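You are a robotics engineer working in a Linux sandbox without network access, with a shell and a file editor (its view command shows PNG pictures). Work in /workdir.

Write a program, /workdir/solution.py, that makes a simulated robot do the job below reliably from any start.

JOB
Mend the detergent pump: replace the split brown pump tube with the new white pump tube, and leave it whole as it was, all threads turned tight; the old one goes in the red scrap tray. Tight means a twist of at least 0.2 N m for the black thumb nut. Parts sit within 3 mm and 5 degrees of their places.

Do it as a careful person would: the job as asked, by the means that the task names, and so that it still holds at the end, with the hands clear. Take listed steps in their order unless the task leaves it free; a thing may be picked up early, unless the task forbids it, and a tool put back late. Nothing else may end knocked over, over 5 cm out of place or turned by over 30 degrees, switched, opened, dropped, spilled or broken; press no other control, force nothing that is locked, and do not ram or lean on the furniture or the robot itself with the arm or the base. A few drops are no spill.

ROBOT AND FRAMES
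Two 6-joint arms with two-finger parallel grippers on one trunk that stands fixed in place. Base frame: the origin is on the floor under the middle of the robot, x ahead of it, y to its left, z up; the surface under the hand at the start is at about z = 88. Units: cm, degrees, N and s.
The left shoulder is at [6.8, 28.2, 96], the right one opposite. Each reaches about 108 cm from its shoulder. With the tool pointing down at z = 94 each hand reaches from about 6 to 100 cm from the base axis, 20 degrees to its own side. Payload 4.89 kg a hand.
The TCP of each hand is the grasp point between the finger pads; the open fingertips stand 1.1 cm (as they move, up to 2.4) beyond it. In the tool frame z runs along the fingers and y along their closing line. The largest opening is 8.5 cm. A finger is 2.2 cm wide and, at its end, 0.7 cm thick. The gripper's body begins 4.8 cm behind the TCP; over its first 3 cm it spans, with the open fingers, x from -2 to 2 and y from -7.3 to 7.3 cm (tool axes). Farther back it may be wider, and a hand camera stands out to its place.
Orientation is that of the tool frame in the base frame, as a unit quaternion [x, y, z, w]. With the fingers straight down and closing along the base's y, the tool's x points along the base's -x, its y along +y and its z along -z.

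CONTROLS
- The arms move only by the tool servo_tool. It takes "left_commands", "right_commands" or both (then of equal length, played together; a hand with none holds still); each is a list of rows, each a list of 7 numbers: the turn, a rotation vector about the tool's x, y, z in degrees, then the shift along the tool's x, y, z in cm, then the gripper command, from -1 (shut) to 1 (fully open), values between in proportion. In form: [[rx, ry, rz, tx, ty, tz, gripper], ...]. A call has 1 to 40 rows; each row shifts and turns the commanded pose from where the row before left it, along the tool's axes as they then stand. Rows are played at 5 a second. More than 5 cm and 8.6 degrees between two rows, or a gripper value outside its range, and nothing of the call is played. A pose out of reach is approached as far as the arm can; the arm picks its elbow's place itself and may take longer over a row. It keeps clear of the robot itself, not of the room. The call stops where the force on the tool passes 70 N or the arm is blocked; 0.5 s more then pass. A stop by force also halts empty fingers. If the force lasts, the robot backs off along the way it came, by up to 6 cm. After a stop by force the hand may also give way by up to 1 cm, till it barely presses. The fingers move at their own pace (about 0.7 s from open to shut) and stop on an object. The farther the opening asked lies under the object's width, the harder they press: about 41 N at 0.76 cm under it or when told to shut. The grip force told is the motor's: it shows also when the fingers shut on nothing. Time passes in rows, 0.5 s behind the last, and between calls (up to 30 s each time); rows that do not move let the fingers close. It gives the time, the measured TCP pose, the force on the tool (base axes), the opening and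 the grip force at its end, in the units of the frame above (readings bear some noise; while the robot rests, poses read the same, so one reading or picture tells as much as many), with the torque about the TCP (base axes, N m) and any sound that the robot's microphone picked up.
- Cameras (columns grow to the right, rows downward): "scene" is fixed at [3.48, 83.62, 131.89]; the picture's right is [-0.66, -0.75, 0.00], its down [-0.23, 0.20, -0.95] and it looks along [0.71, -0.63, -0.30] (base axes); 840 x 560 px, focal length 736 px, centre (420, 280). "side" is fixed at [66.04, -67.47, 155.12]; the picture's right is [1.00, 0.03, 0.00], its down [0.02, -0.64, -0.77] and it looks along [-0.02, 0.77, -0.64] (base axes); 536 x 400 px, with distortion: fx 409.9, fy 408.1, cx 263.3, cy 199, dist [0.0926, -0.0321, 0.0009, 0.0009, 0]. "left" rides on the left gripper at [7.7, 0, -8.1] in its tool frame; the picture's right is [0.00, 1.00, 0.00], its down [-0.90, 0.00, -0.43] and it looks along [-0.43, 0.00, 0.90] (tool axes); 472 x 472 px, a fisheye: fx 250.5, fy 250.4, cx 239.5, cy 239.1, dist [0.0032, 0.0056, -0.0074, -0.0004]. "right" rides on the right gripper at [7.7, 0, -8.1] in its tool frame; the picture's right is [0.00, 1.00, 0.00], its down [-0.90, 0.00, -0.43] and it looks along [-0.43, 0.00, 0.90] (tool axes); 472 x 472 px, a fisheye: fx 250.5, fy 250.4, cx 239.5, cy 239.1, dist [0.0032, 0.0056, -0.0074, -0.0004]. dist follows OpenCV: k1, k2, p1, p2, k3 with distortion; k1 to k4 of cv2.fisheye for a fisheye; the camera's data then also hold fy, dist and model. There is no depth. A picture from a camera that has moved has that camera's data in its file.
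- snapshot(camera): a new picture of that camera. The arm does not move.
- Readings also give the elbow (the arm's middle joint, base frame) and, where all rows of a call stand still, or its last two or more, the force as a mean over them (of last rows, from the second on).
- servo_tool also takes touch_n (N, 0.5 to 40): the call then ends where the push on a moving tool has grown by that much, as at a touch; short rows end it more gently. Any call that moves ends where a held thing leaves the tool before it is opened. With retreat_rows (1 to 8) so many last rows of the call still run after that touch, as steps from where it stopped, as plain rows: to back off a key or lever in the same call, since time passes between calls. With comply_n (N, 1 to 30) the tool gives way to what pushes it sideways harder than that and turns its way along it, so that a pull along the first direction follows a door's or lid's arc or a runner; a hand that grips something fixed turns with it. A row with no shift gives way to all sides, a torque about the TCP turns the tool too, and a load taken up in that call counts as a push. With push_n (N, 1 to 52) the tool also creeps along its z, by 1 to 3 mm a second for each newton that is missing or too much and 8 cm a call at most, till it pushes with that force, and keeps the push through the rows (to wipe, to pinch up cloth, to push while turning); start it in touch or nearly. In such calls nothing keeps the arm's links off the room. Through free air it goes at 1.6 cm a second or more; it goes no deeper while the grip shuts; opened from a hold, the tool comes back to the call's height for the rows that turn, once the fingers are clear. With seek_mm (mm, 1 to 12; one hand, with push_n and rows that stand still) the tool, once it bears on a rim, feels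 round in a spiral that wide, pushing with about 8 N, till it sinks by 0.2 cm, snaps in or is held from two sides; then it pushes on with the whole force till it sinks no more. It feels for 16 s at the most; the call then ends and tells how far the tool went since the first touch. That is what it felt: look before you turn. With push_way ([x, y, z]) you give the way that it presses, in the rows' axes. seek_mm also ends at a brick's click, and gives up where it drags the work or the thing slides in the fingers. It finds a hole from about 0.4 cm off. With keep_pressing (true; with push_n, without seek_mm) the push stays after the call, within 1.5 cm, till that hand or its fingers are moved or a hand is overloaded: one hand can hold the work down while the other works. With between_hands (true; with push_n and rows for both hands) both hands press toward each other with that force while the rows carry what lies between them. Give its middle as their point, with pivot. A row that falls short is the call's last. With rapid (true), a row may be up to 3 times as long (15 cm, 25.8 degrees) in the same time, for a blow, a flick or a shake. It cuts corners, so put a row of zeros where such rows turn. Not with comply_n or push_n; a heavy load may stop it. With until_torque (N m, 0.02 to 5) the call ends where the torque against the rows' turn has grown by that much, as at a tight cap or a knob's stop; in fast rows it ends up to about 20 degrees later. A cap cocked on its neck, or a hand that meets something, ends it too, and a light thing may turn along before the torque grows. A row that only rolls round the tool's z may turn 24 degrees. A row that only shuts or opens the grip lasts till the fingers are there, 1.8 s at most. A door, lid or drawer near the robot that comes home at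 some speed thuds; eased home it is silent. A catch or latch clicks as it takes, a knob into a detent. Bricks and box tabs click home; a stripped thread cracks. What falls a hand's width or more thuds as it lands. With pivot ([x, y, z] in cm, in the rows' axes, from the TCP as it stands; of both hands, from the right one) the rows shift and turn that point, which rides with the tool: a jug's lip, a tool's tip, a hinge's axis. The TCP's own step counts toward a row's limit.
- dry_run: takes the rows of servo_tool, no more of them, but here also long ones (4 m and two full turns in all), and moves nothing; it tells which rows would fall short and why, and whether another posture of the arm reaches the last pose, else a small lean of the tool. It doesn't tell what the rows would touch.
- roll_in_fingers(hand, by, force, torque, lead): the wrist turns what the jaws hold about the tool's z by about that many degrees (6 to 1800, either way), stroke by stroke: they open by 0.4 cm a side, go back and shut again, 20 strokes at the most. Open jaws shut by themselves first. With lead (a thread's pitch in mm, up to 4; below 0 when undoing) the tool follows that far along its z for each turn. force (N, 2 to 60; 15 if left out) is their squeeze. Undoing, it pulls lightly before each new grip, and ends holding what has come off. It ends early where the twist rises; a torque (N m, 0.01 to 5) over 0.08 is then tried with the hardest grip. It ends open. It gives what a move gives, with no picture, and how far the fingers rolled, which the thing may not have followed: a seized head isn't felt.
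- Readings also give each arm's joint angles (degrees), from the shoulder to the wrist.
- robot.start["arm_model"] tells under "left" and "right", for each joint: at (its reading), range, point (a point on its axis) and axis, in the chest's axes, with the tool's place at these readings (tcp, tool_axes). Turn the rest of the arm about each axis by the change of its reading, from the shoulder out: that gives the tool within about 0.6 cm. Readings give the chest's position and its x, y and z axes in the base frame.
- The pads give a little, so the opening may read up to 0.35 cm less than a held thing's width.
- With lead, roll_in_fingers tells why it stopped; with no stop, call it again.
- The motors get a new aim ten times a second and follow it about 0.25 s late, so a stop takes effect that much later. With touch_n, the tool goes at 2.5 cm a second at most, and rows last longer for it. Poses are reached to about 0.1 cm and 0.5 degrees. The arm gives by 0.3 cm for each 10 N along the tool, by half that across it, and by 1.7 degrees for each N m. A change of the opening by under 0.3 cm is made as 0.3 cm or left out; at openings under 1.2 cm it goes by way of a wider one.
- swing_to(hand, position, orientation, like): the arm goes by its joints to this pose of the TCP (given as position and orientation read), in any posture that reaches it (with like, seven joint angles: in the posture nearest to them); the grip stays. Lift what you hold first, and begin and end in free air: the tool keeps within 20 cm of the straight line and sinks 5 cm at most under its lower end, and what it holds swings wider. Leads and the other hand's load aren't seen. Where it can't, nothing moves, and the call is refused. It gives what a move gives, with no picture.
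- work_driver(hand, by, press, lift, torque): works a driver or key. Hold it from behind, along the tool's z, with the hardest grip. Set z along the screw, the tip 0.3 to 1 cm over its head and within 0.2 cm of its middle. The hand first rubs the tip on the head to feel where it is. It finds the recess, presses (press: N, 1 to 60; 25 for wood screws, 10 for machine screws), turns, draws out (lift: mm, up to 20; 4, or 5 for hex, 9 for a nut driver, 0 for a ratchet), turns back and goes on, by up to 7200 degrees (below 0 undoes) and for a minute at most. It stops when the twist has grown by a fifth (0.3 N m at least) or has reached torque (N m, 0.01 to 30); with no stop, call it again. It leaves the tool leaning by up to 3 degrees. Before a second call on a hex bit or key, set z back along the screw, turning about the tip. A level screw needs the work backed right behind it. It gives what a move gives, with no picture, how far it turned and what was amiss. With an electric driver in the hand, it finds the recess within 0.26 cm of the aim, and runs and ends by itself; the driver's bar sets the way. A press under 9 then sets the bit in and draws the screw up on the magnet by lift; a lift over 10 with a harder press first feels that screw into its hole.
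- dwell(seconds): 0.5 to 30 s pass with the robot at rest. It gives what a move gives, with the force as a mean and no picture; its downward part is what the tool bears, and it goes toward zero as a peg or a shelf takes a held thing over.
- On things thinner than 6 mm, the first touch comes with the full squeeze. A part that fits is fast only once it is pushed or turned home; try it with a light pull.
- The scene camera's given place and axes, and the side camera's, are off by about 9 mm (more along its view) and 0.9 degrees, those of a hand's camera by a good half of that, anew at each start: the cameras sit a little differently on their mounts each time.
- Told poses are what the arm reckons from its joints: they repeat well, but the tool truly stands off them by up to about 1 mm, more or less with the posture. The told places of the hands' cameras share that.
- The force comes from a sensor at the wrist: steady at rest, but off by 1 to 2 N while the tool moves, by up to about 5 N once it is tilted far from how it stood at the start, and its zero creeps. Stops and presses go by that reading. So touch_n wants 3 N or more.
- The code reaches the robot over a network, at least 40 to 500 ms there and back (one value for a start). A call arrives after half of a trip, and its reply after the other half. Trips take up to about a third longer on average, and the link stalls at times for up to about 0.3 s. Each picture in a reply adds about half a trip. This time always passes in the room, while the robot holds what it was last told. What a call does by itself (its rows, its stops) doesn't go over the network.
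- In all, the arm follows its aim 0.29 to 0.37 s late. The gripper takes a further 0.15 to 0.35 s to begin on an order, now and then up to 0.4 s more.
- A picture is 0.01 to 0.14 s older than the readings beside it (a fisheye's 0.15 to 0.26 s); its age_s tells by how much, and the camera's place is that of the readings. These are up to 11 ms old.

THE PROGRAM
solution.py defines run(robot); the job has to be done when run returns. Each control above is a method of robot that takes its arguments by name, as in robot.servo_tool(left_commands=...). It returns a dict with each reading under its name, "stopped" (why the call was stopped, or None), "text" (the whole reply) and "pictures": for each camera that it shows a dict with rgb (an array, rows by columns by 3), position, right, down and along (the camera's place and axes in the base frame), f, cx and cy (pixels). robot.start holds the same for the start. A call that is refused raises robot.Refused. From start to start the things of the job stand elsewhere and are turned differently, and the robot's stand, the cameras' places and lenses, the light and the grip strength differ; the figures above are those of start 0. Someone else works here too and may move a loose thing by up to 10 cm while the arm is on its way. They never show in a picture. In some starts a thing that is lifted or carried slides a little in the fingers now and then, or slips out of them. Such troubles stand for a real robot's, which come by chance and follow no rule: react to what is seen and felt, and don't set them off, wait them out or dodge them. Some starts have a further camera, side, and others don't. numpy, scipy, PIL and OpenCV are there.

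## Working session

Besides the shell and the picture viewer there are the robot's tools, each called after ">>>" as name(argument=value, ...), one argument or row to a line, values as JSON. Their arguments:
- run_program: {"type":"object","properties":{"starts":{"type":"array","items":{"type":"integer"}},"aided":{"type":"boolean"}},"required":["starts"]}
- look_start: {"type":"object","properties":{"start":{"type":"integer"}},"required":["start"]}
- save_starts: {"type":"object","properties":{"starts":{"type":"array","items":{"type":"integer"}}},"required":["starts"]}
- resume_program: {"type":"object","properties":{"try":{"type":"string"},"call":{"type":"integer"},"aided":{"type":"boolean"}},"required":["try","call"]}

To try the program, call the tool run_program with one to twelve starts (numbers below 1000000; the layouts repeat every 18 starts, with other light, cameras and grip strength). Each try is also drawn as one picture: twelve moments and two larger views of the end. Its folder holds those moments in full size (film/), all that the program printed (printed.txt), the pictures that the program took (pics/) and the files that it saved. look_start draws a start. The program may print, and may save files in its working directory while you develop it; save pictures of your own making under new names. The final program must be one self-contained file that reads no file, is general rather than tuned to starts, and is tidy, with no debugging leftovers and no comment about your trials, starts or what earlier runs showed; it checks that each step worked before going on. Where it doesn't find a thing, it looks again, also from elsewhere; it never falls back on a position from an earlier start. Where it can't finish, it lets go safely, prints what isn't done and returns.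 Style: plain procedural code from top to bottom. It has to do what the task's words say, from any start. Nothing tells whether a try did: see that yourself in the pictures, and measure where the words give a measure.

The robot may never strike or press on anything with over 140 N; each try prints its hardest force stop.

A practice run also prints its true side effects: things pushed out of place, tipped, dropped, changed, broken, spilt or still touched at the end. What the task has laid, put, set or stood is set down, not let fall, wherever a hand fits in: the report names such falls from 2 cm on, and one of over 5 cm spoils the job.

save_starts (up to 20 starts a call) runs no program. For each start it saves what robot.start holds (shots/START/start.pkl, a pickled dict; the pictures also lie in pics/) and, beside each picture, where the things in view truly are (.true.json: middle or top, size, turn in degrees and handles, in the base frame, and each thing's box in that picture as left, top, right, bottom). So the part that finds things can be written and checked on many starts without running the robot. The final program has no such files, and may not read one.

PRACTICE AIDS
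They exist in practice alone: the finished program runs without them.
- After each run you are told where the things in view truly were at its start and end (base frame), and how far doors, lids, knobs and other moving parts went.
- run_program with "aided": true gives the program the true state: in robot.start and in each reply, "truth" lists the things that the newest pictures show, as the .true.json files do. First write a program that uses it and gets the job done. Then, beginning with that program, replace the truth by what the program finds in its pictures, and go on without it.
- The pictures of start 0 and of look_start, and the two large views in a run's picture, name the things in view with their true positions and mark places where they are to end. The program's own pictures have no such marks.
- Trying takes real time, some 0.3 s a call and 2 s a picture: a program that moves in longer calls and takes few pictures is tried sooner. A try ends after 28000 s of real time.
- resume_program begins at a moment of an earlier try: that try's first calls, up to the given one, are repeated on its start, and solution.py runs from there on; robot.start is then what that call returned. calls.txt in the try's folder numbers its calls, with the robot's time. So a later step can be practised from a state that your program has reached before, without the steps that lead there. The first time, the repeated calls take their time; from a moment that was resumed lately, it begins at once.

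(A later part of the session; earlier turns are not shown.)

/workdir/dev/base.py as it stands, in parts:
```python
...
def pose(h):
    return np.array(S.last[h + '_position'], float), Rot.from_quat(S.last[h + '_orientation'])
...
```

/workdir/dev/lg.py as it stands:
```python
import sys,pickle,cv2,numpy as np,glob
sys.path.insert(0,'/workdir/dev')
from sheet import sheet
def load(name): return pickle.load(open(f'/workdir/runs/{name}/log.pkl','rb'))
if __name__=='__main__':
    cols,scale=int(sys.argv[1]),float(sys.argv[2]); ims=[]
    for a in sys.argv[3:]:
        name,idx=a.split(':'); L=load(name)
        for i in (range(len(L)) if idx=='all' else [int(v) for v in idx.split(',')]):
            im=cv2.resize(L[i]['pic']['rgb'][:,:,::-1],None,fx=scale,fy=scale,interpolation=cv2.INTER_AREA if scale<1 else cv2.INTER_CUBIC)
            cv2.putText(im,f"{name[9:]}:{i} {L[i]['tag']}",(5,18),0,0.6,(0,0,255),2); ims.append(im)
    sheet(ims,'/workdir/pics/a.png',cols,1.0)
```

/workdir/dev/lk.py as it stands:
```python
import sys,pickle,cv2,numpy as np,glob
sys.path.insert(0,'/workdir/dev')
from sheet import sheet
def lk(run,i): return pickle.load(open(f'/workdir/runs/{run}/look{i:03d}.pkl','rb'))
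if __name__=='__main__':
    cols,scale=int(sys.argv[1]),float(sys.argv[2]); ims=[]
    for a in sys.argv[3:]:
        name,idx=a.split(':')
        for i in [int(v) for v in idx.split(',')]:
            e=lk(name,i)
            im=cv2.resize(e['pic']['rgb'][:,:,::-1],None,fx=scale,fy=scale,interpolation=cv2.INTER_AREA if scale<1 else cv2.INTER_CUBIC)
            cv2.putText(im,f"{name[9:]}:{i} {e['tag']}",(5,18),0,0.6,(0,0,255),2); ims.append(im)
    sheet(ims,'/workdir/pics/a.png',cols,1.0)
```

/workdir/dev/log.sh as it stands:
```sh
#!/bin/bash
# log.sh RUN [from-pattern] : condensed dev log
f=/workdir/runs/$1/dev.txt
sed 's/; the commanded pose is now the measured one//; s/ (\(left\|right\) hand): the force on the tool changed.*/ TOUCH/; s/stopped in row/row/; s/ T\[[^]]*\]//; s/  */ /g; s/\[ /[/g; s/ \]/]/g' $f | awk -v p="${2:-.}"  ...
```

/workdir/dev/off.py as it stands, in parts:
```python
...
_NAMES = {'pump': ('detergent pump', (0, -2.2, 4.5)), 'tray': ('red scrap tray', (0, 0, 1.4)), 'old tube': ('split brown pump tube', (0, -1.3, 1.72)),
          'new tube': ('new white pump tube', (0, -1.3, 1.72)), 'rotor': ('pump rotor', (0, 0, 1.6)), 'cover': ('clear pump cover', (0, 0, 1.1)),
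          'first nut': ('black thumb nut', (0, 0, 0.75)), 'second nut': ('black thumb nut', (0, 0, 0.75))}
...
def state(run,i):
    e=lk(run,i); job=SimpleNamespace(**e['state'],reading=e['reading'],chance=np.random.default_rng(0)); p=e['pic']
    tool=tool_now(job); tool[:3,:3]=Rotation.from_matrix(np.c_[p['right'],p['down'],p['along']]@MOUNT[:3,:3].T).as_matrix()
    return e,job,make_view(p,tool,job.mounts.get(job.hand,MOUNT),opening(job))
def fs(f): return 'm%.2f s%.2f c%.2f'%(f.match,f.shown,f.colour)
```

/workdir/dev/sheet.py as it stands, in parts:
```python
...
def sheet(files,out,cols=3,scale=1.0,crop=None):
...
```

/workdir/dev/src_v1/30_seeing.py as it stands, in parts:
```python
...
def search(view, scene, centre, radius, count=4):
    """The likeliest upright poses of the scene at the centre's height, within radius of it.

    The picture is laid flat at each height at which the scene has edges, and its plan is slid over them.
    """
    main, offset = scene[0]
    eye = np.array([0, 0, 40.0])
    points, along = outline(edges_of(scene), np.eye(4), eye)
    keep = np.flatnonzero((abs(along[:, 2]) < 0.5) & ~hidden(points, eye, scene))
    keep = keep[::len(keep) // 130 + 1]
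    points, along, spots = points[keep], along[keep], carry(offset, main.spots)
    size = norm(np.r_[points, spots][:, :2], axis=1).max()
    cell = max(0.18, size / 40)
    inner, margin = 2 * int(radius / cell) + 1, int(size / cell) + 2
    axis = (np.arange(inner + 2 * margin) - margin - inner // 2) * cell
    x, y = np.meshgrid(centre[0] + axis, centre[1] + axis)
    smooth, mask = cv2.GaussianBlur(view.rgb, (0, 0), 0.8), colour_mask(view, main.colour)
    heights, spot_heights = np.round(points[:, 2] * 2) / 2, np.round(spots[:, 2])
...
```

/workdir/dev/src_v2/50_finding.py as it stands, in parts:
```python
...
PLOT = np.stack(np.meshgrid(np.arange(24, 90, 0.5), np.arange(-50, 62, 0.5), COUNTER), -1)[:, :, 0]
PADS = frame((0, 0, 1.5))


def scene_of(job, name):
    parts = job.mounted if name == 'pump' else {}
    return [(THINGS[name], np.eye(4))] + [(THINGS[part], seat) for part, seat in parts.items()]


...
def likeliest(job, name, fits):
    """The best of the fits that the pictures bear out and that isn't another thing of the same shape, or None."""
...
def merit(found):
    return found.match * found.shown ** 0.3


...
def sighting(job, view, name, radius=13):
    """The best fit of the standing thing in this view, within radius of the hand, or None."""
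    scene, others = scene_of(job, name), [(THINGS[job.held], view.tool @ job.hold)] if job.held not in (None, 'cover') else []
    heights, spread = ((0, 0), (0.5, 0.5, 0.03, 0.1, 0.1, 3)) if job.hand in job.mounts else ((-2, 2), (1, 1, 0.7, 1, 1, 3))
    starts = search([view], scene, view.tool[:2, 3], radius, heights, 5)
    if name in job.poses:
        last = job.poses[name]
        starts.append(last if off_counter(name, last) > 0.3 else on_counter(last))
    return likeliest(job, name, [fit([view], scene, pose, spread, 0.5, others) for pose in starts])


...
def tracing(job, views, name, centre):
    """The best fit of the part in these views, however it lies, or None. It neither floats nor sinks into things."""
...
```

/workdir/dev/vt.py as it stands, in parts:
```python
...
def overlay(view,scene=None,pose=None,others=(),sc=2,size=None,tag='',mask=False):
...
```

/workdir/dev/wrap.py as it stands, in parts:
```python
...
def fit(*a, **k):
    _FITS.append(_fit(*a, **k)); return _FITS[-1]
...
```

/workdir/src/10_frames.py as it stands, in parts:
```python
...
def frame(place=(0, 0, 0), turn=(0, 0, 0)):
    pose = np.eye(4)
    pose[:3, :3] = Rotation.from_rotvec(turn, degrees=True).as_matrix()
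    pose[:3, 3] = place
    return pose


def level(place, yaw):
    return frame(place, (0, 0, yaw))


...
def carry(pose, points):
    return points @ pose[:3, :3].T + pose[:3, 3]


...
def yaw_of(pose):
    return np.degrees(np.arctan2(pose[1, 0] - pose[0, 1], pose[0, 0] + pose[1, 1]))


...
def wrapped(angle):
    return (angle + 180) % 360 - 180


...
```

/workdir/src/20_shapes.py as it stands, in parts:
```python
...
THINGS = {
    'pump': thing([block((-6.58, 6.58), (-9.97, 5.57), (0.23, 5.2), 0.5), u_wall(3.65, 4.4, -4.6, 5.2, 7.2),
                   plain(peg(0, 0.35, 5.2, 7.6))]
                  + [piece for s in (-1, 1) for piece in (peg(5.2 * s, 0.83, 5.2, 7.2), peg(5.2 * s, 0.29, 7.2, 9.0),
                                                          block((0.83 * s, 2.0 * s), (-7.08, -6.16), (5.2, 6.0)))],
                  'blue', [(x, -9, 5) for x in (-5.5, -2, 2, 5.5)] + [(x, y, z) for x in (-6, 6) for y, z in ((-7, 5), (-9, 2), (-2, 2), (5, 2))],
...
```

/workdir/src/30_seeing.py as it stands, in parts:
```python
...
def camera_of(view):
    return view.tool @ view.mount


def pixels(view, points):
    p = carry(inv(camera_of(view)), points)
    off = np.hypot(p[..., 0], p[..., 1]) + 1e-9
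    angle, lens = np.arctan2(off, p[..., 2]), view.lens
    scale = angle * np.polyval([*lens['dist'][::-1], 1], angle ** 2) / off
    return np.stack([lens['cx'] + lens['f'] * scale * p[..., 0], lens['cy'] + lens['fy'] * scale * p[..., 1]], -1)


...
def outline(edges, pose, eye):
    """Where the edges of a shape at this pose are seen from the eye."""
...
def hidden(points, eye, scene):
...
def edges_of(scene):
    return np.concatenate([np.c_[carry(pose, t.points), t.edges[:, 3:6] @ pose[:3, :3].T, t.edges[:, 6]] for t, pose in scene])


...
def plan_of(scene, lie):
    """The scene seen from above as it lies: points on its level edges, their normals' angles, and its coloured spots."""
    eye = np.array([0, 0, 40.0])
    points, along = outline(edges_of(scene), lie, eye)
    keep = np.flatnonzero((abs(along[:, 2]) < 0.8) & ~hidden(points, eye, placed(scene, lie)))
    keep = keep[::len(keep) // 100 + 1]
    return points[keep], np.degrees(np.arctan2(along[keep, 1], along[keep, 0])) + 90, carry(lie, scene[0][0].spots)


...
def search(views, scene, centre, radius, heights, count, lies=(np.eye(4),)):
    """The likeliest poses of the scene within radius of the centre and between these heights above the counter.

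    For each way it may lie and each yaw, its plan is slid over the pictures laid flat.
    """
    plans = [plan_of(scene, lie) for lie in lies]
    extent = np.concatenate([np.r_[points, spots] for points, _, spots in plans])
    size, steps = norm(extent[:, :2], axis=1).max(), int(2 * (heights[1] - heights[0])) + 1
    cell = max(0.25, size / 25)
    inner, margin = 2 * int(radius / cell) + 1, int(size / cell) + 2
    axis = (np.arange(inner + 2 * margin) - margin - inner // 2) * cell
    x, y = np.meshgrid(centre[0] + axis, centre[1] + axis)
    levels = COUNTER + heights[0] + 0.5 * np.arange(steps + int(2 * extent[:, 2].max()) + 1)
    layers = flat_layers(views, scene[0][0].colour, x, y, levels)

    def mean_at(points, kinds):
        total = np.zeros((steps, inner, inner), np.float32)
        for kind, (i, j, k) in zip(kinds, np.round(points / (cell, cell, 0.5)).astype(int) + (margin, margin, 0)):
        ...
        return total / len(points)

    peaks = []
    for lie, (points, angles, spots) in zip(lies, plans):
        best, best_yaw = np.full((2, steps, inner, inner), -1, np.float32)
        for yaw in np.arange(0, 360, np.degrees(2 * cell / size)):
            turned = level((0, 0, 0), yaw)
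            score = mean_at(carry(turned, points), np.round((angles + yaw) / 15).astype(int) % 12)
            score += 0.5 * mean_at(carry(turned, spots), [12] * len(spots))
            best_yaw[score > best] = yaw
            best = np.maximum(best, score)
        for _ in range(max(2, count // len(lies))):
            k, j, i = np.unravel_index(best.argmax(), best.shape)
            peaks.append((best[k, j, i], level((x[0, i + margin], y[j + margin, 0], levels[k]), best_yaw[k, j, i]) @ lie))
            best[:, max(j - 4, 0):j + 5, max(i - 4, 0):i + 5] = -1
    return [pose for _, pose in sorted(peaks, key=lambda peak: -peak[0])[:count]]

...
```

View /workdir/pics/a.png

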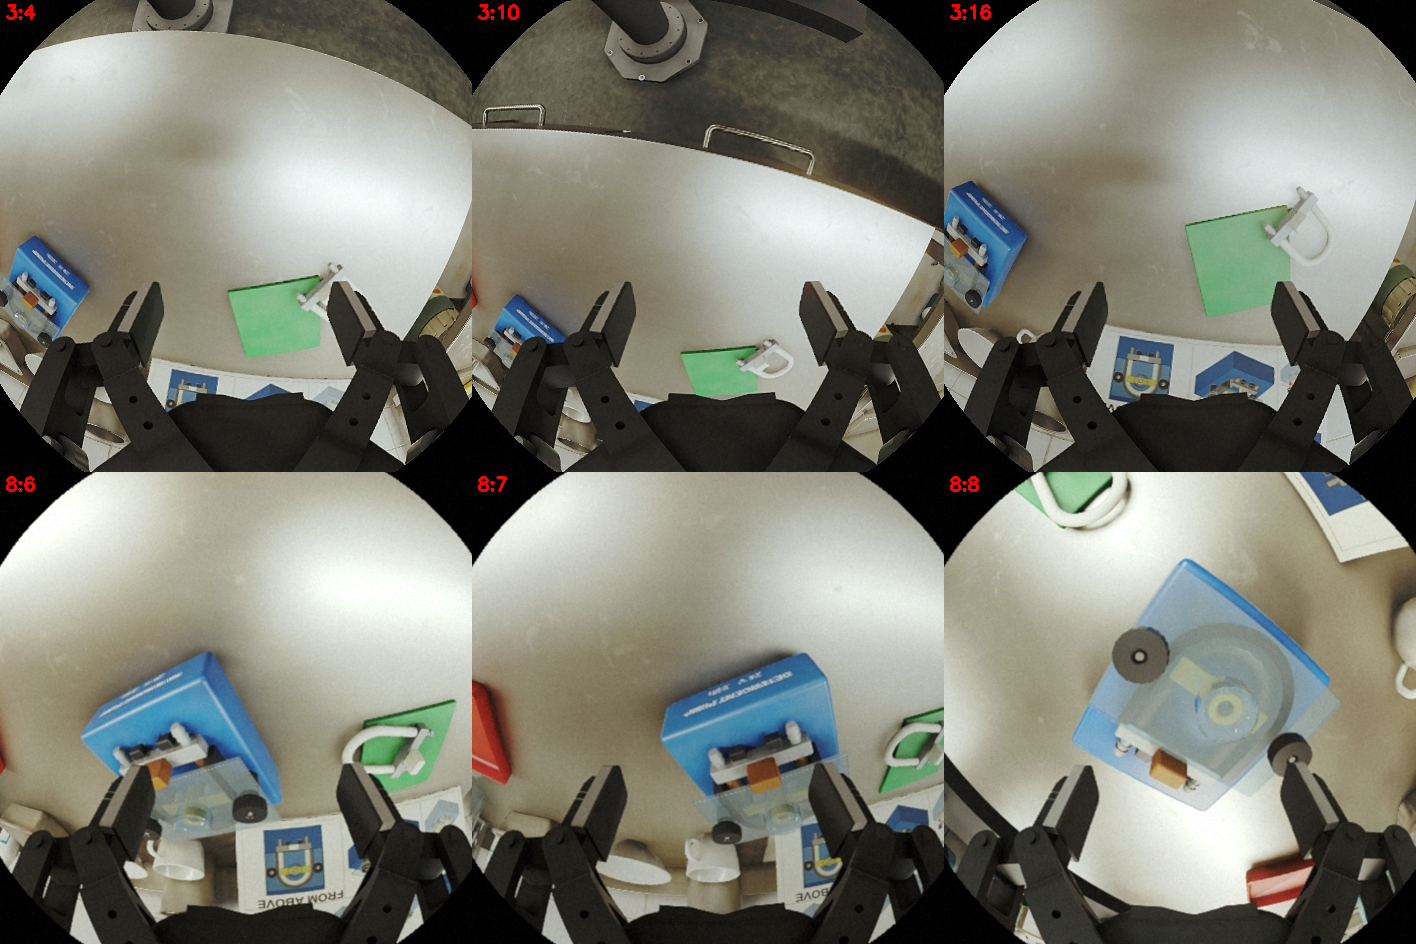

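```bash
cd /workdir; cat > dev/d1.py <<'E'
import sys; sys.path.insert(0,'/workdir/dev')
from off import *
from off import _NAMES
def truth_pose(e,name):
    n,c=_NAMES[name]; t=[t for t in e['truth'] if t['name']==n and 'centre' in t][0]
    return level(t['centre'],t['yaw'])@frame(-np.array(c))
if __name__=='__main__':
  ims=[]
  for i in (6,8,10):
    e,job,v=state('023_start8',i); sc=scene_of(job,'pump'); T=truth_pose(e,'pump')
    st=search([v],sc,v.tool[:2,3],18,(-2,2),5)
    for s in st[:3]:
        f=fit([v],sc,s,(1,1,0.7,1,1,3),0.5); print(i,'start',(s-T)[:3,3],round(wrapped(yaw_of(s)-yaw_of(T)),1),'->',(f.pose-T)[:3,3],round(wrapped(yaw_of(f.pose)-yaw_of(T)),1),fs(f))
    f=fit([v],sc,st[0],(1,1,0.7,1,1,3),0.5); ims.append(overlay(v,sc,f.pose,size=460))
    best=max([fit([v],sc,T@frame(np.random.default_rng(k).uniform(-1,1,3)),(1,1,0.7,1,1,3),0.5) for k in range(12)],key=merit); print('   best',(best.pose-T)[:3,3],fs(best)); ims.append(overlay(v,sc,best.pose,size=460))
  sheet(ims[0::2]+ims[1::2],'/workdir/pics/a.png',3,1.0)
E
python dev/d1.py
```

```text
6 start [ 0.58 -0.01 -0.5 ] -8.8 -> [ 0.36 -0.16 -0.16] -9.3 m0.37 s0.75 c0.85
6 start [-1.7   0.45  1.  ] 0.4 -> [-1.71 -0.08  1.08] -3.0 m0.34 s0.76 c0.77
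6 start [-1.7  -3.19 -2.  ] -82.2 -> [-1.53 -3.34 -2.04] -81.3 m0.27 s0.91 c0.86
   best [-0.5   0.36  0.84] m0.79 s0.70 c0.91
8 start [ 0.1  -0.07 -1.  ] 4.9 -> [ 0.05  0.13 -0.59] 3.9 m0.26 s0.96 c0.66
8 start [-0.81 -3.26 -1.  ] -95.9 -> [-0.82 -3.4  -1.  ] -95.8 m0.19 s0.98 c0.82
8 start [-3.53 -1.44  0.5 ] -178.4 -> [-3.56 -1.51  0.37] -179.2 m0.20 s0.97 c0.83
   best [ 0.39 -0.04  0.74] m0.50 s0.90 c0.50
10 start [ 0.28 -0.15  0.5 ] -4.2 -> [ 0.19 -0.5   0.64] -3.1 m0.34 s0.96 c0.80
10 start [-2.9  -2.43 -1.5 ] -86.7 -> [-2.84 -2.76 -1.43] -88.0 m0.29 s0.99 c0.57
10 start [-4.72  0.75 -1.  ] 94.5 -> [-4.77  0.66 -0.88] 94.5 m0.12 s0.92 c1.00
   best [-0.16 -0.48  0.93] m0.88 s0.95 c0.75
```

View /workdir/pics/a.png

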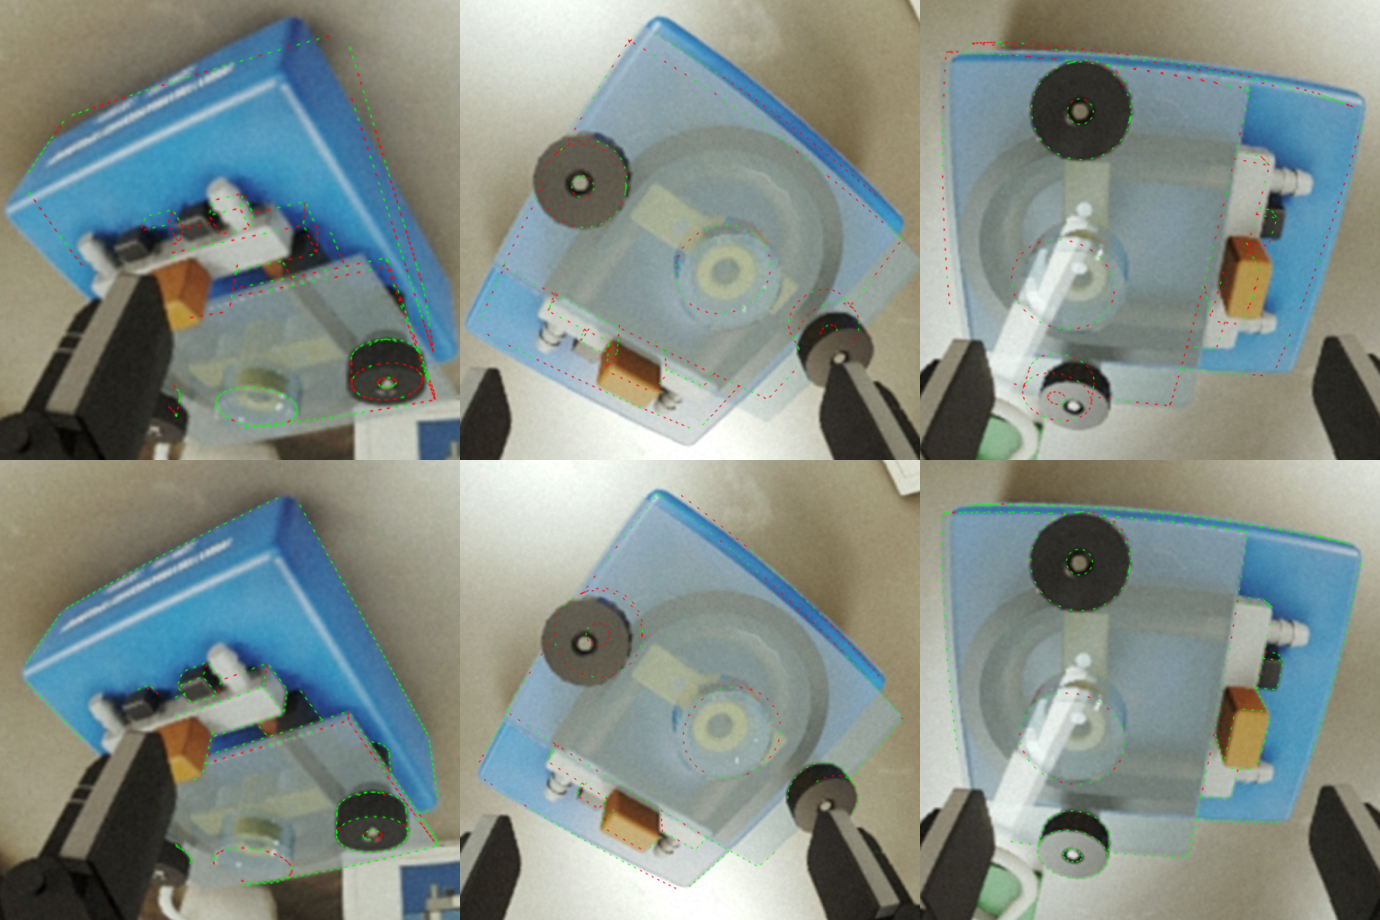

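```bash
cd /workdir; python - <<'E'
import glob,json,numpy as np
for d in sorted(glob.glob('shots/*'),key=lambda s:int(s.split('/')[-1])):
    T={}
    for f in glob.glob(d+'/**/*.true.json',recursive=True):
        j=json.load(open(f)); j=j if isinstance(j,list) else j.get('things',j)
        for t in j:
            if 'centre' in t: T[t['name']]=(np.round(t['centre']).astype(int).tolist()[:2],t.get('yaw'),t.get('tilt'))
    print(d[6:],*[T.get(n) for n in ('detergent pump','new white pump tube','red scrap tray','spares board')])
E
dev/log.sh 023_start5 | grep -i "!!\|retrieve\|TRACE\|pinch\|seat\|real\|False\|left the\|lower gap" | cut -c1-190;dev/log.sh 023_start9 | grep -i "!!\|retrieve\|TRACE\|pinch\|seat\|real\|False\|left the\|lower gap" | cut -c1-190
```

```text
0 ([68, 16], -89.0, 0) ([65, 40], 101.0, 0) ([73, -19], -120.0, 0) ([72, 36], -119.0, 0)
1 ([81, 9], -69.0, 0) ([86, 32], 101.0, 0) ([76, -27], -116.0, 0) None
2 ([80, 23], -132.0, 0) ([77, 46], -47.0, 0) ([76, -14], -106.0, 0) ([81, 44], -105.0, 0)
3 ([82, 7], -126.0, 0) ([74, 55], -33.0, 7) ([74, -18], -82.0, 0) None
4 ([74, 26], -102.0, 0) ([82, 50], 171.0, 8) ([74, -7], -66.0, 0) ([74, 48], -79.0, 0)
5 ([60, 10], -70.0, 0) ([62, 36], 138.0, 0) ([60, -22], -112.0, 0) ([65, 41], -88.0, 0)
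6 ([78, 1], -118.0, 0) ([75, 27], 56.0, 9) ([69, -38], -58.0, 0) ([68, 30], -84.0, 0)
7 ([63, 25], -33.0, 0) ([68, 43], 96.0, 8) None ([72, 51], -84.0, 0)
8 ([80, 27], -67.0, 0) ([82, 48], 173.0, 0) None None
9 ([73, 5], -31.0, 0) ([82, 35], -64.0, 7) ([77, -34], -124.0, 0) ([75, 26], -91.0, 0)
10 ([63, 17], -43.0, 0) ([71, 44], -37.0, 0) ([68, -15], -107.0, 0) ([72, 48], -71.0, 0)
11 ([67, 10], -140.0, 0) ([70, 38], 121.0, 0) ([77, -22], -75.0, 0) ([76, 34], -104.0, 0)
12 ([74, 23], -89.0, 0) ([76, 41], 130.0, 0) ([81, -19], -105.0, 0) None
13 ([80, 19], -62.0, 0) ([75, 36], 170.0, 0) ([74, -26], -95.0, 0) None
14 ([69, 10], -60.0, 0) ([86, 36], -114.0, 0) ([73, -17], -83.0, 0) ([70, 40], -127.0, 0)
15 ([70, 15], -69.0, 0) ([72, 50], 123.0, 7) None ([77, 43], -80.0, 0)
16 ([77, 13], -122.0, 0) ([70, 30], -176.0, 0) ([68, -32], -100.0, 0) None
17 ([63, -3], -65.0, 0) ([70, 32], -21.0, 7) ([62, -25], -59.0, 0) ([64, 36], -76.0, 0)
18 ([68, 16], -89.0, 0) ([65, 40], 101.0, 0) ([73, -19], -120.0, 0) ([72, 36], -119.0, 0)
19 ([81, 9], -69.0, 0) ([86, 32], 101.0, 0) ([76, -27], -116.0, 0) ([81, 34], -58.0, 0)
20 ([80, 23], -132.0, 0) ([77, 46], -47.0, 0) None None
21 ([82, 7], -126.0, 0) ([74, 55], -33.0, 7) ([74, -18], -82.0, 0) ([80, 47], -70.0, 0)
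22 ([74, 26], -102.0, 0) ([82, 50], 171.0, 8) ([74, -7], -66.0, 0) ([74, 48], -79.0, 0)
23 ([60, 10], -70.0, 0) ([62, 36], 138.0, 0) ([60, -22], -112.0, 0) ([65, 41], -88.0, 0)
24 ([78, 1], -118.0, 0) ([75, 27], 56.0, 9) ([69, -38], -58.0, 0) ([68, 30], -84.0, 0)
25 ([63, 25], -33.0, 0) ([68, 43], 96.0, 8) None ([72, 51], -84.0, 0)
26 ([80, 27], -67.0, 0) ([82, 48], 173.0, 0) None None
27 ([73, 5], -31.0, 0) ([82, 35], -64.0, 7) ([77, -34], -124.0, 0) ([75, 26], -91.0, 0)
28 ([63, 17], -43.0, 0) ([71, 44], -37.0, 0) ([68, -15], -107.0, 0) ([72, 48], -71.0, 0)
29 ([67, 10], -140.0, 0) ([70, 38], 121.0, 0) None ([76, 34], -104.0, 0)
30 ([74, 22], -89.0, 0) ([76, 41], 130.0, 0) None None
31 ([80, 19], -62.0, 0) ([75, 36], 170.0, 0) ([74, -26], -95.0, 0) ([82, 39], -90.0, 0)
32 ([69, 10], -60.0, 0) ([86, 36], -114.0, 0) ([73, -17], -83.0, 0) ([70, 40], -127.0, 0)
33 ([70, 15], -69.0, 0) ([72, 50], 123.0, 7) ([78, -19], -67.0, 0) None
34 ([77, 13], -122.0, 0) ([70, 30], -176.0, 0) None ([72, 36], -86.0, 0)
35 ([63, -3], -65.0, 0) ([70, 32], -21.0, 7) ([62, -25], -59.0, 0) ([64, 36], -76.0, 0)
 lower gap 0.02
 #139 t302 servo {'touch_n': 6} p[41.94, 14.48, 98.71] F[-0.1, 0.4, 0.3] op0.00 row 6 (left hand): the held thing left the tool
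 !! park Lost() tool [41.94 14.48 98.69] op 0.0
#140 t303 retrieve second nut
 TRACE second nut [41.9 14.51 87.97] y-171 m0.96 s1.00 c0.67 ERR [-0.07 0.06 0.02] yaw 0.0 tilt 4.1/0 | 2nd m0.61 c0.67 [42. 7. 88.] t1 2.2s
 -> retrieve True
 lower gap -0.01
 lower gap 0.01
 lower gap -0.04
 lower gap 0.02
 lower gap 0.06
#279 t544 retrieve new tube
 TRACE new tube [61.13 34.7 88.81] y138 m0.79 s1.00 c1.00 ERR [-0.09 0.05 0.03] yaw -0.3 tilt 0.2/0 | 2nd m0.45 c0.91 [61.1 34.7 89.1] t28 24.0s
 -> retrieve True
 lower gap 0.05
 seat m0.83 s0.86 off [0. 0.05 -0.03] [0.73 -0.01 0.49] ERR [0.01 0.07 0.04] yaw -0.7 tilt 0.2/0
 !! pick Lost() tool [44.43 -0.51 91.76] op 3.49
#321 t641 retrieve rotor
 TRACE rotor [53.72 -4.1 87.97] y147 m0.85 s1.00 c1.00 ERR [-0. 0.1 -0.03] yaw 179.8 tilt 0.7/0 | 2nd m0.46 c1.00 [53.7 -4.1 91.] t179 15.0s
 TRACE rotor [53.69 -4.08 87.89] y147 m0.86 s1.00 c1.00 ERR [0.01 0.11 -0.11] yaw 179.9 tilt 0.4/0 | 2nd m0.50 c1.00 [53.7 -4.1 91.] t180 13.2s
 -> retrieve True
 lower gap 0.00
 seat m0.90 s1.00 off [-0. 0.01 0.05] [-0.02 -1.06 -0.08] ERR [-0.05 0.06 -0.01] yaw 0.4 tilt 0.1/0
 lower gap -0.05
 seat m0.78 s0.96 off [-0.12 0.01 0.06] [0.5 -0.3 0.23] ERR [-0. 0.09 0.02] yaw 0.3 tilt 0.2/0
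 lower gap 0.66
 seat m0.84 s1.00 off [0. -0.02 -0.07] [-0.36 0.9 0.] ERR [-0.02 0.1 0.03] yaw 0.0 tilt 0.0/0
 lower gap -0.08
 seat m0.86 s1.00 off [0.04 -0.01 -0.08] [-0.01 0. 0.] ERR [0.02 0.08 0.05] yaw 0.0 tilt 0.0/0
real 1648 s, 504 calls
 lower gap -0.03
 lower gap -0.03
 lower gap 0.02
 lower gap -0.07
 lower gap 0.05
 lower gap 0.08
#232 t483 retrieve new tube
 TRACE new tube [82.94 35.19 88.42] y-65 m0.84 s1.00 c1.00 ERR [-0.02 -0.04 0.01] yaw -0.6 tilt 7.5/7 | 2nd m0.49 c1.00 [82.9 35.3 88.7] t21 21.5s
 -> retrieve True
 lower gap 0.07
 seat m0.83 s0.86 off [0.05 0.04 -0.] [0.71 0.1 0.17] ERR [-0.05 0.04 0.08] yaw 0.3 tilt 0.2/0
 lower gap -0.09
 seat m0.86 s1.00 off [-0.05 -0.01 0.08] [-0.34 -0.76 0.28] ERR [0.02 -0.04 0.01] yaw 0.3 tilt 0.2/0
 lower gap 0.04
 seat m0.88 s0.95 off [0. 0.02 -0.07] [0.01 -0.6 0.07] ERR [-0.09 0.03 -0.] yaw 0.5 tilt 0.3/0
 lower gap -0.05
 seat m0.80 s1.00 off [0.02 -0.04 -0.06] [-0.25 0.06 0.] ERR [0.03 0.09 0.06] yaw 0.0 tilt 0.0/0
 lower gap -0.03
 seat m0.88 s1.00 off [0.01 -0.03 -0.08] [-0.68 0.75 0.] ERR [0.05 0.04 0.04] yaw 0.0 tilt 0.0/0
real 1424 s, 427 calls
```

```bash
cd /workdir; python - <<'E'
def sub(f,a,b):
    s=open(f).read(); assert s.count(a)==1,(f,a,s.count(a)); open(f,'w').write(s.replace(a,b))
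sub('src/50_finding.py','''    return likeliest(job, name, [fit([view], scene, pose, spread, 0.5, others) for pose in starts])
''','''    fits = [fit([view], scene, pose, spread, 0.5, others) for pose in starts]
    for _ in range(RETRIES):
        best = max(fits, key=lambda found: merit(found) * (found.colour >= THINGS[name].least_colour)).pose
        x, y, z, yaw = job.chance.normal(0, (0.5, 0.5, spread[2], 4))
        fits.append(fit([view], scene, level(best[:3, 3] + (x, y, z), yaw_of(best) + yaw), spread, 0.9, others))
    return likeliest(job, name, fits)
''')
sub('src/50_finding.py','PADS = frame((0, 0, 1.5))\n','PADS = frame((0, 0, 1.5))\nRETRIES = 12\n')
E
cat > dev/b1.py <<'E'
import sys; sys.path.insert(0,'/workdir/dev')
from off import *
from off import _NAMES
from d1 import truth_pose
import vt
G=vt.tracing.__globals__
from multiprocessing import Pool
cv2.setNumThreads(1)
def cases(runs):
    out=[]
    for run in runs:
        for f in sorted(glob.glob(f'/workdir/runs/{run}/look*.pkl'))[:24]:
            i=int(f[-7:-4]); e=lk(run,i)
            if e['state']['hand'] in e['state']['mounts'] or not e['truth']: continue
            for n in ('pump','new tube','tray'):
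                try: T=truth_pose(e,n)
                except IndexError: continue
                tool=np.array(e['reading'][e['cam']+'_position'])
                if norm(T[:2,3]-tool[:2])<24 and (n=='pump' or not e['state']['poses']) and (tool[0]>40 and tool[2]<110): out.append((run,i,n))
    return out
def one(a):
    (run,i,n),opts=a; G.update(opts)
    e,job,v=state(run,i); job.poses={}; t=time.time()
    f=sighting(job,v,n,28 if not e['state']['poses'] else 18); T=truth_pose(e,n)
    return (f.match if f else 0, norm((f.pose-T)[:2,3]) if f else 0, abs(wrapped(2*(yaw_of(f.pose)-yaw_of(T)))/2) if f else 0,time.time()-t)
if __name__=='__main__':
    runs=sys.argv[1].split(','); C=cases(runs); V=eval(sys.argv[2])
    with Pool(2) as p: R=np.array([p.map(one,[(c,o) for c in C]) for o in V])
    best=R[:,:,0].max(0)
    for n in ('pump','new tube','tray'):
        k=np.array([c[2]==n for c in C])
        for o,r in zip(V,R): print(n,o,'n',k.sum(),'none',(r[k,0]==0).sum(),'subopt',((r[k,0]>0)&(r[k,0]<best[k]-.1)).sum(),'wrong',((r[k,1]>3.5)|(r[k,2]>6)).sum(),'mean m %.2f'%r[k,0][r[k,0]>0].mean(),'t %.1f'%r[k,3].mean())
    for j,c in enumerate(C):
        if R[-1,j,0]<max(best[j]-.1,0.01) or R[-1,j,1]>3.5 or R[-1,j,2]>6: print(c,R[:,j,0],R[-1,j,1:3])
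E
time OMP_NUM_THREADS=1 OPENBLAS_NUM_THREADS=1 python dev/b1.py 017_start0,017_start5,018_start23,022_start1,022_start4,023_start3,023_start8,023_start9 "[dict(RETRIES=0),dict(RETRIES=12)]"
```

```text
pump {'RETRIES': 0} n 62 none 15 subopt 6 wrong 1 mean m 0.76 t 1.7
pump {'RETRIES': 12} n 62 none 4 subopt 0 wrong 2 mean m 0.80 t 5.0
new tube {'RETRIES': 0} n 11 none 2 subopt 0 wrong 0 mean m 0.86 t 1.2
new tube {'RETRIES': 12} n 11 none 1 subopt 0 wrong 0 mean m 0.86 t 1.7
tray {'RETRIES': 0} n 15 none 0 subopt 2 wrong 2 mean m 0.86 t 0.6
tray {'RETRIES': 12} n 15 none 0 subopt 0 wrong 2 mean m 0.90 t 1.2
('017_start0', 1, 'tray') [0.76 0.8 ] [ 1.22 89.47]
('017_start0', 9, 'pump') [0. 0.] [0. 0.]
('022_start1', 2, 'tray') [0.66 0.86] [ 1.05 89.87]
('023_start3', 4, 'new tube') [0. 0.] [0. 0.]
('023_start3', 5, 'pump') [0. 0.] [0. 0.]
('023_start3', 14, 'pump') [0. 0.] [0. 0.]
('023_start8', 5, 'pump') [0.46 0.59] [ 3.18 88.85]
('023_start8', 16, 'pump') [0.   0.48] [5.76 0.44]
('023_start8', 22, 'pump') [0. 0.] [0. 0.]
real	4m9.112s
user	7m55.172s
sys	0m1.330s
```

```bash
cd /workdir; cat > dev/b2.py <<'E'
# cache of apparent true poses
import sys; sys.path.insert(0,'/workdir/dev')
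from b1 import *
import os
def app(c):
    run,i,n=c; e,job,v=state(run,i); T=truth_pose(e,n); sc=scene_of(job,n); rng=np.random.default_rng(1)
    F=[fit([v],sc,T,(1,1,.7,1,1,3) if n!='new tube' else (1,1,.7,5,5,3),.9)]
    for k in range(30):
        b=max(F,key=merit)
        if b.match>.75 and k>3: break
        p=b.pose if k%2 else T
        F.append(fit([v],sc,level(p[:3,3]+rng.normal(0,.6,3),yaw_of(T)+rng.normal(0,1)),(1,1,.7,1,1,3) if n!='new tube' else (1,1,.7,5,5,3),.8))
    return max(F,key=merit)
if __name__=='__main__':
    A=pickle.load(open('/workdir/dev/app.pkl','rb')) if os.path.exists('/workdir/dev/app.pkl') else {}
    C=[c for c in cases(sys.argv[1].split(',')) if c not in A]
    with Pool(2) as p: A.update(zip(C,p.map(app,C)))
    pickle.dump(A,open('/workdir/dev/app.pkl','wb'))
    for n in ('pump','new tube','tray'): print(n,np.sort([A[c].match for c in A if c[2]==n]))
E
export OMP_NUM_THREADS=1 OPENBLAS_NUM_THREADS=1; time python dev/b2.py 017_start0,017_start5,018_start23,022_start1,022_start4,023_start3,023_start8,023_start9,023_start5
cat > dev/b3.py <<'E'
import sys; sys.path.insert(0,'/workdir/dev')
from b1 import *
A=pickle.load(open('/workdir/dev/app.pkl','rb'))
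src=open('/workdir/src/30_seeing.py').read()
OLD=np.array([(x, -9, 5) for x in (-5.5, -2, 2, 5.5)] + [(x, y, 5) for x in (-5.5, 5.5) for y in (-7.5, -6)],float); NEW=THINGS['pump'].spots
def one(a):
    (run,i,n),o=a; s=src
    for x,y in o.get('sub',[]): assert x in s,x; s=s.replace(x,y)
    exec(s,G); THINGS['pump'].spots=OLD if o.get('old') else NEW
    e,job,v=state(run,i); t=time.time(); T=A[run,i,n].pose
    S=G['search']([v],scene_of(job,n),v.tool[:2,3],28 if not e['state']['poses'] else 18,(-2,2),10); P=THINGS[n].points
    cam=camera_of(v)[:3,3]
    def d(s): return min(np.sqrt((norm(pixels(v,carry(s@level((0,0,0),a),P))-pixels(v,carry(T,P)),axis=1)**2).mean()) for a in range(0,360,THINGS[n].repeat))*norm(T[:3,3]-cam)/250
    D=np.array([d(s) for s in S]); return D[0],D[:5].min(),D.min(),time.time()-t
if __name__=='__main__':
    V=eval(sys.argv[2]); C=[c for c in A if A[c].match>.6 and A[c].shown>.5 and c[2] in sys.argv[1].split(',')]
    with Pool(2) as p:
        for o in V:
            R=np.array(p.map(one,[(c,o) for c in C]))
            print(o,len(C),'\n    first<.4,<.7,<1.2',[(R[:,0]<x).sum().item() for x in (.4,.7,1.2)],'of5',[(R[:,1]<x).sum().item() for x in (.4,.7,1.2)],'of10',[(R[:,2]<x).sum().item() for x in (.4,.7,1.2)],'t%.1f'%R[:,3].mean(),flush=True)
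E
time python dev/b3.py pump "[{},dict(old=1),dict(sub=[('0.5 * mean_at','0.2 * mean_at')]),dict(sub=[('// 100 + 1','// 250 + 1')]),dict(sub=[('size / 25','size / 36')])]"
```

```text
pump [0.72 0.72 0.72 0.74 0.75 0.75 0.75 0.75 0.76 0.76 0.76 0.76 0.77 0.77 0.77 0.77 0.77 0.77 0.77 0.78 0.78 0.78 0.78 0.78 0.78 0.79 0.79 0.79 0.79 0.79 0.79 0.79 0.8  0.8  0.8  0.81 0.81 0.81 0.82
 0.82 0.82 0.82 0.82 0.82 0.82 0.83 0.83 0.83 0.83 0.84 0.85 0.85 0.85 0.85 0.86 0.86 0.86 0.86 0.87 0.87 0.87 0.87 0.87 0.88 0.88 0.88 0.89 0.9  0.9  0.9  0.91 0.91 0.92]
new tube [0.77 0.78 0.8  0.81 0.83 0.83 0.85 0.87 0.87 0.88 0.89 0.9  0.92]
tray [0.79 0.86 0.86 0.88 0.89 0.89 0.91 0.91 0.91 0.91 0.92 0.92 0.94 0.94 0.94 0.94 0.97]
{} 70 
    first<.4,<.7,<1.2 [30, 46, 62] of5 [32, 50, 67] of10 [32, 50, 67] t0.3
{'old': 1} 70 
    first<.4,<.7,<1.2 [34, 45, 52] of5 [40, 57, 67] of10 [40, 58, 68] t0.3
{'sub': [('0.5 * mean_at', '0.2 * mean_at')]} 70 
    first<.4,<.7,<1.2 [45, 62, 65] of5 [46, 65, 69] of10 [46, 66, 70] t0.3
{'sub': [('// 100 + 1', '// 250 + 1')]} 70 
    first<.4,<.7,<1.2 [30, 50, 62] of5 [31, 55, 68] of10 [31, 55, 68] t0.5
{'sub': [('size / 25', 'size / 36')]} 70 
    first<.4,<.7,<1.2 [49, 65, 69] of5 [52, 66, 70] of10 [52, 66, 70] t0.9
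real	1m27.647s
user	2m15.459s
sys	0m11.221s

real	1m27.652s
user	2m50.240s
sys	0m1.485s
```

```bash
cd /workdir; export OMP_NUM_THREADS=1 OPENBLAS_NUM_THREADS=1; time python dev/b3.py "pump,tray,new tube" "[{},dict(sub=[('size / 25','size / 36'),('0.5 * mean_at','0.25 * mean_at')]),dict(sub=[('size / 25','size / 36'),('0.5 * mean_at','0.25 * mean_at'),('// 100 + 1','// 200 + 1')]),dict(sub=[('size / 25','size / 48'),('0.5 * mean_at','0.25 * mean_at'),('// 100 + 1','// 200 + 1')]),dict(sub=[('size / 25','size / 36'),('0.5 * mean_at','0.25 * mean_at'),('// 100 + 1','// 200 + 1'),('np.degrees(2 * cell / size)','np.degrees(1.3 * cell / size)')])]"
```

```text
{} 99 
    first<.4,<.7,<1.2 [42, 64, 86] of5 [46, 69, 95] of10 [46, 69, 95] t0.4
{'sub': [('size / 25', 'size / 36'), ('0.5 * mean_at', '0.25 * mean_at')]} 99 
    first<.4,<.7,<1.2 [73, 89, 96] of5 [78, 94, 99] of10 [78, 94, 99] t0.9
{'sub': [('size / 25', 'size / 36'), ('0.5 * mean_at', '0.25 * mean_at'), ('// 100 + 1', '// 200 + 1')]} 99 
    first<.4,<.7,<1.2 [78, 88, 94] of5 [81, 96, 99] of10 [81, 96, 99] t1.5
{'sub': [('size / 25', 'size / 48'), ('0.5 * mean_at', '0.25 * mean_at'), ('// 100 + 1', '// 200 + 1')]} 99 
    first<.4,<.7,<1.2 [81, 89, 93] of5 [90, 99, 99] of10 [90, 99, 99] t2.5
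{'sub': [('size / 25', 'size / 36'), ('0.5 * mean_at', '0.25 * mean_at'), ('// 100 + 1', '// 200 + 1'), ('np.degrees(2 * cell / size)', 'np.degrees(1.3 * cell / size)')]} 99 
    first<.4,<.7,<1.2 [82, 89, 94] of5 [89, 97, 99] of10 [89, 97, 99] t2.1
real	6m30.330s
user	12m4.273s
sys	0m5.257s
```

```bash
cd /workdir; export OMP_NUM_THREADS=1 OPENBLAS_NUM_THREADS=1; python - <<'E'
def sub(f,a,b):
    s=open(f).read(); assert s.count(a)==1,(f,a,s.count(a)); open(f,'w').write(s.replace(a,b))
sub('src/30_seeing.py',"    cell = max(0.25, size / 25)\n","")
sub('src/30_seeing.py',"size, steps = norm(extent[:, :2], axis=1).max(), int(2 * (heights[1] - heights[0])) + 1","cell, size, steps = 0.25, norm(extent[:, :2], axis=1).max(), int(2 * (heights[1] - heights[0])) + 1")
sub('src/30_seeing.py',"score += 0.5 * mean_at","score += 0.3 * mean_at")
sub('src/30_seeing.py',"keep = keep[::len(keep) // 100 + 1]","keep = keep[::len(keep) // 130 + 1]")
sub('src/50_finding.py','''    for _ in range(RETRIES):
        best = max(fits, key=lambda found: merit(found) * (found.colour >= THINGS[name].least_colour)).pose
        x, y, z, yaw = job.chance.normal(0, (0.5, 0.5, spread[2], 4))
        fits.append(fit([view], scene, level(best[:3, 3] + (x, y, z), yaw_of(best) + yaw), spread, 0.9, others))
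''','''    for x, y, z, yaw in job.chance.normal(0, (0.5, 0.5, spread[2], 3), (12, 4)):
        best = max(fits, key=lambda found: merit(found) * (found.colour >= THINGS[name].least_colour))
        if 0.25 < best.match < 0.8:
            fits.append(fit([view], scene, level(best.pose[:3, 3] + (x, y, z), yaw_of(best.pose) + yaw), spread, 0.8, others))
''')
sub('src/50_finding.py','RETRIES = 12\n','')
sub('src/50_finding.py',"((-2, 2), (1, 1, 0.7, 1, 1, 3))","((-2, 2), (1, 1, 0.7, 2, 2, 3))")
E
python - <<'E'
import sys; sys.path.insert(0,'/workdir/dev')
from off import *
for n,t in THINGS.items():
    eye = np.array([0, 0, 40.0]); sc=[(t,I)]
    points, along = outline(edges_of(sc), I, eye)
    print(n,len(np.flatnonzero((abs(along[:, 2]) < 0.8) & ~hidden(points, eye, sc))),len(plan_of(sc,I)[0]))
E
time python dev/b1.py 017_start0,017_start5,018_start23,022_start1,022_start4,023_start3,023_start8,023_start9 "[{}]"
```

```text
pump 423 106
tray 156 78
old tube 172 86
new tube 172 86
rotor 105 105
cover 165 83
first nut 37 37
second nut 37 37
pump {} n 62 none 0 subopt 0 wrong 0 mean m 0.81 t 5.2
new tube {} n 11 none 1 subopt 0 wrong 0 mean m 0.85 t 1.8
tray {} n 15 none 0 subopt 0 wrong 0 mean m 0.91 t 1.9
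('023_start3', 4, 'new tube') [0.] [0. 0.]
real	3m24.168s
user	5m48.275s
sys	0m21.250s
```

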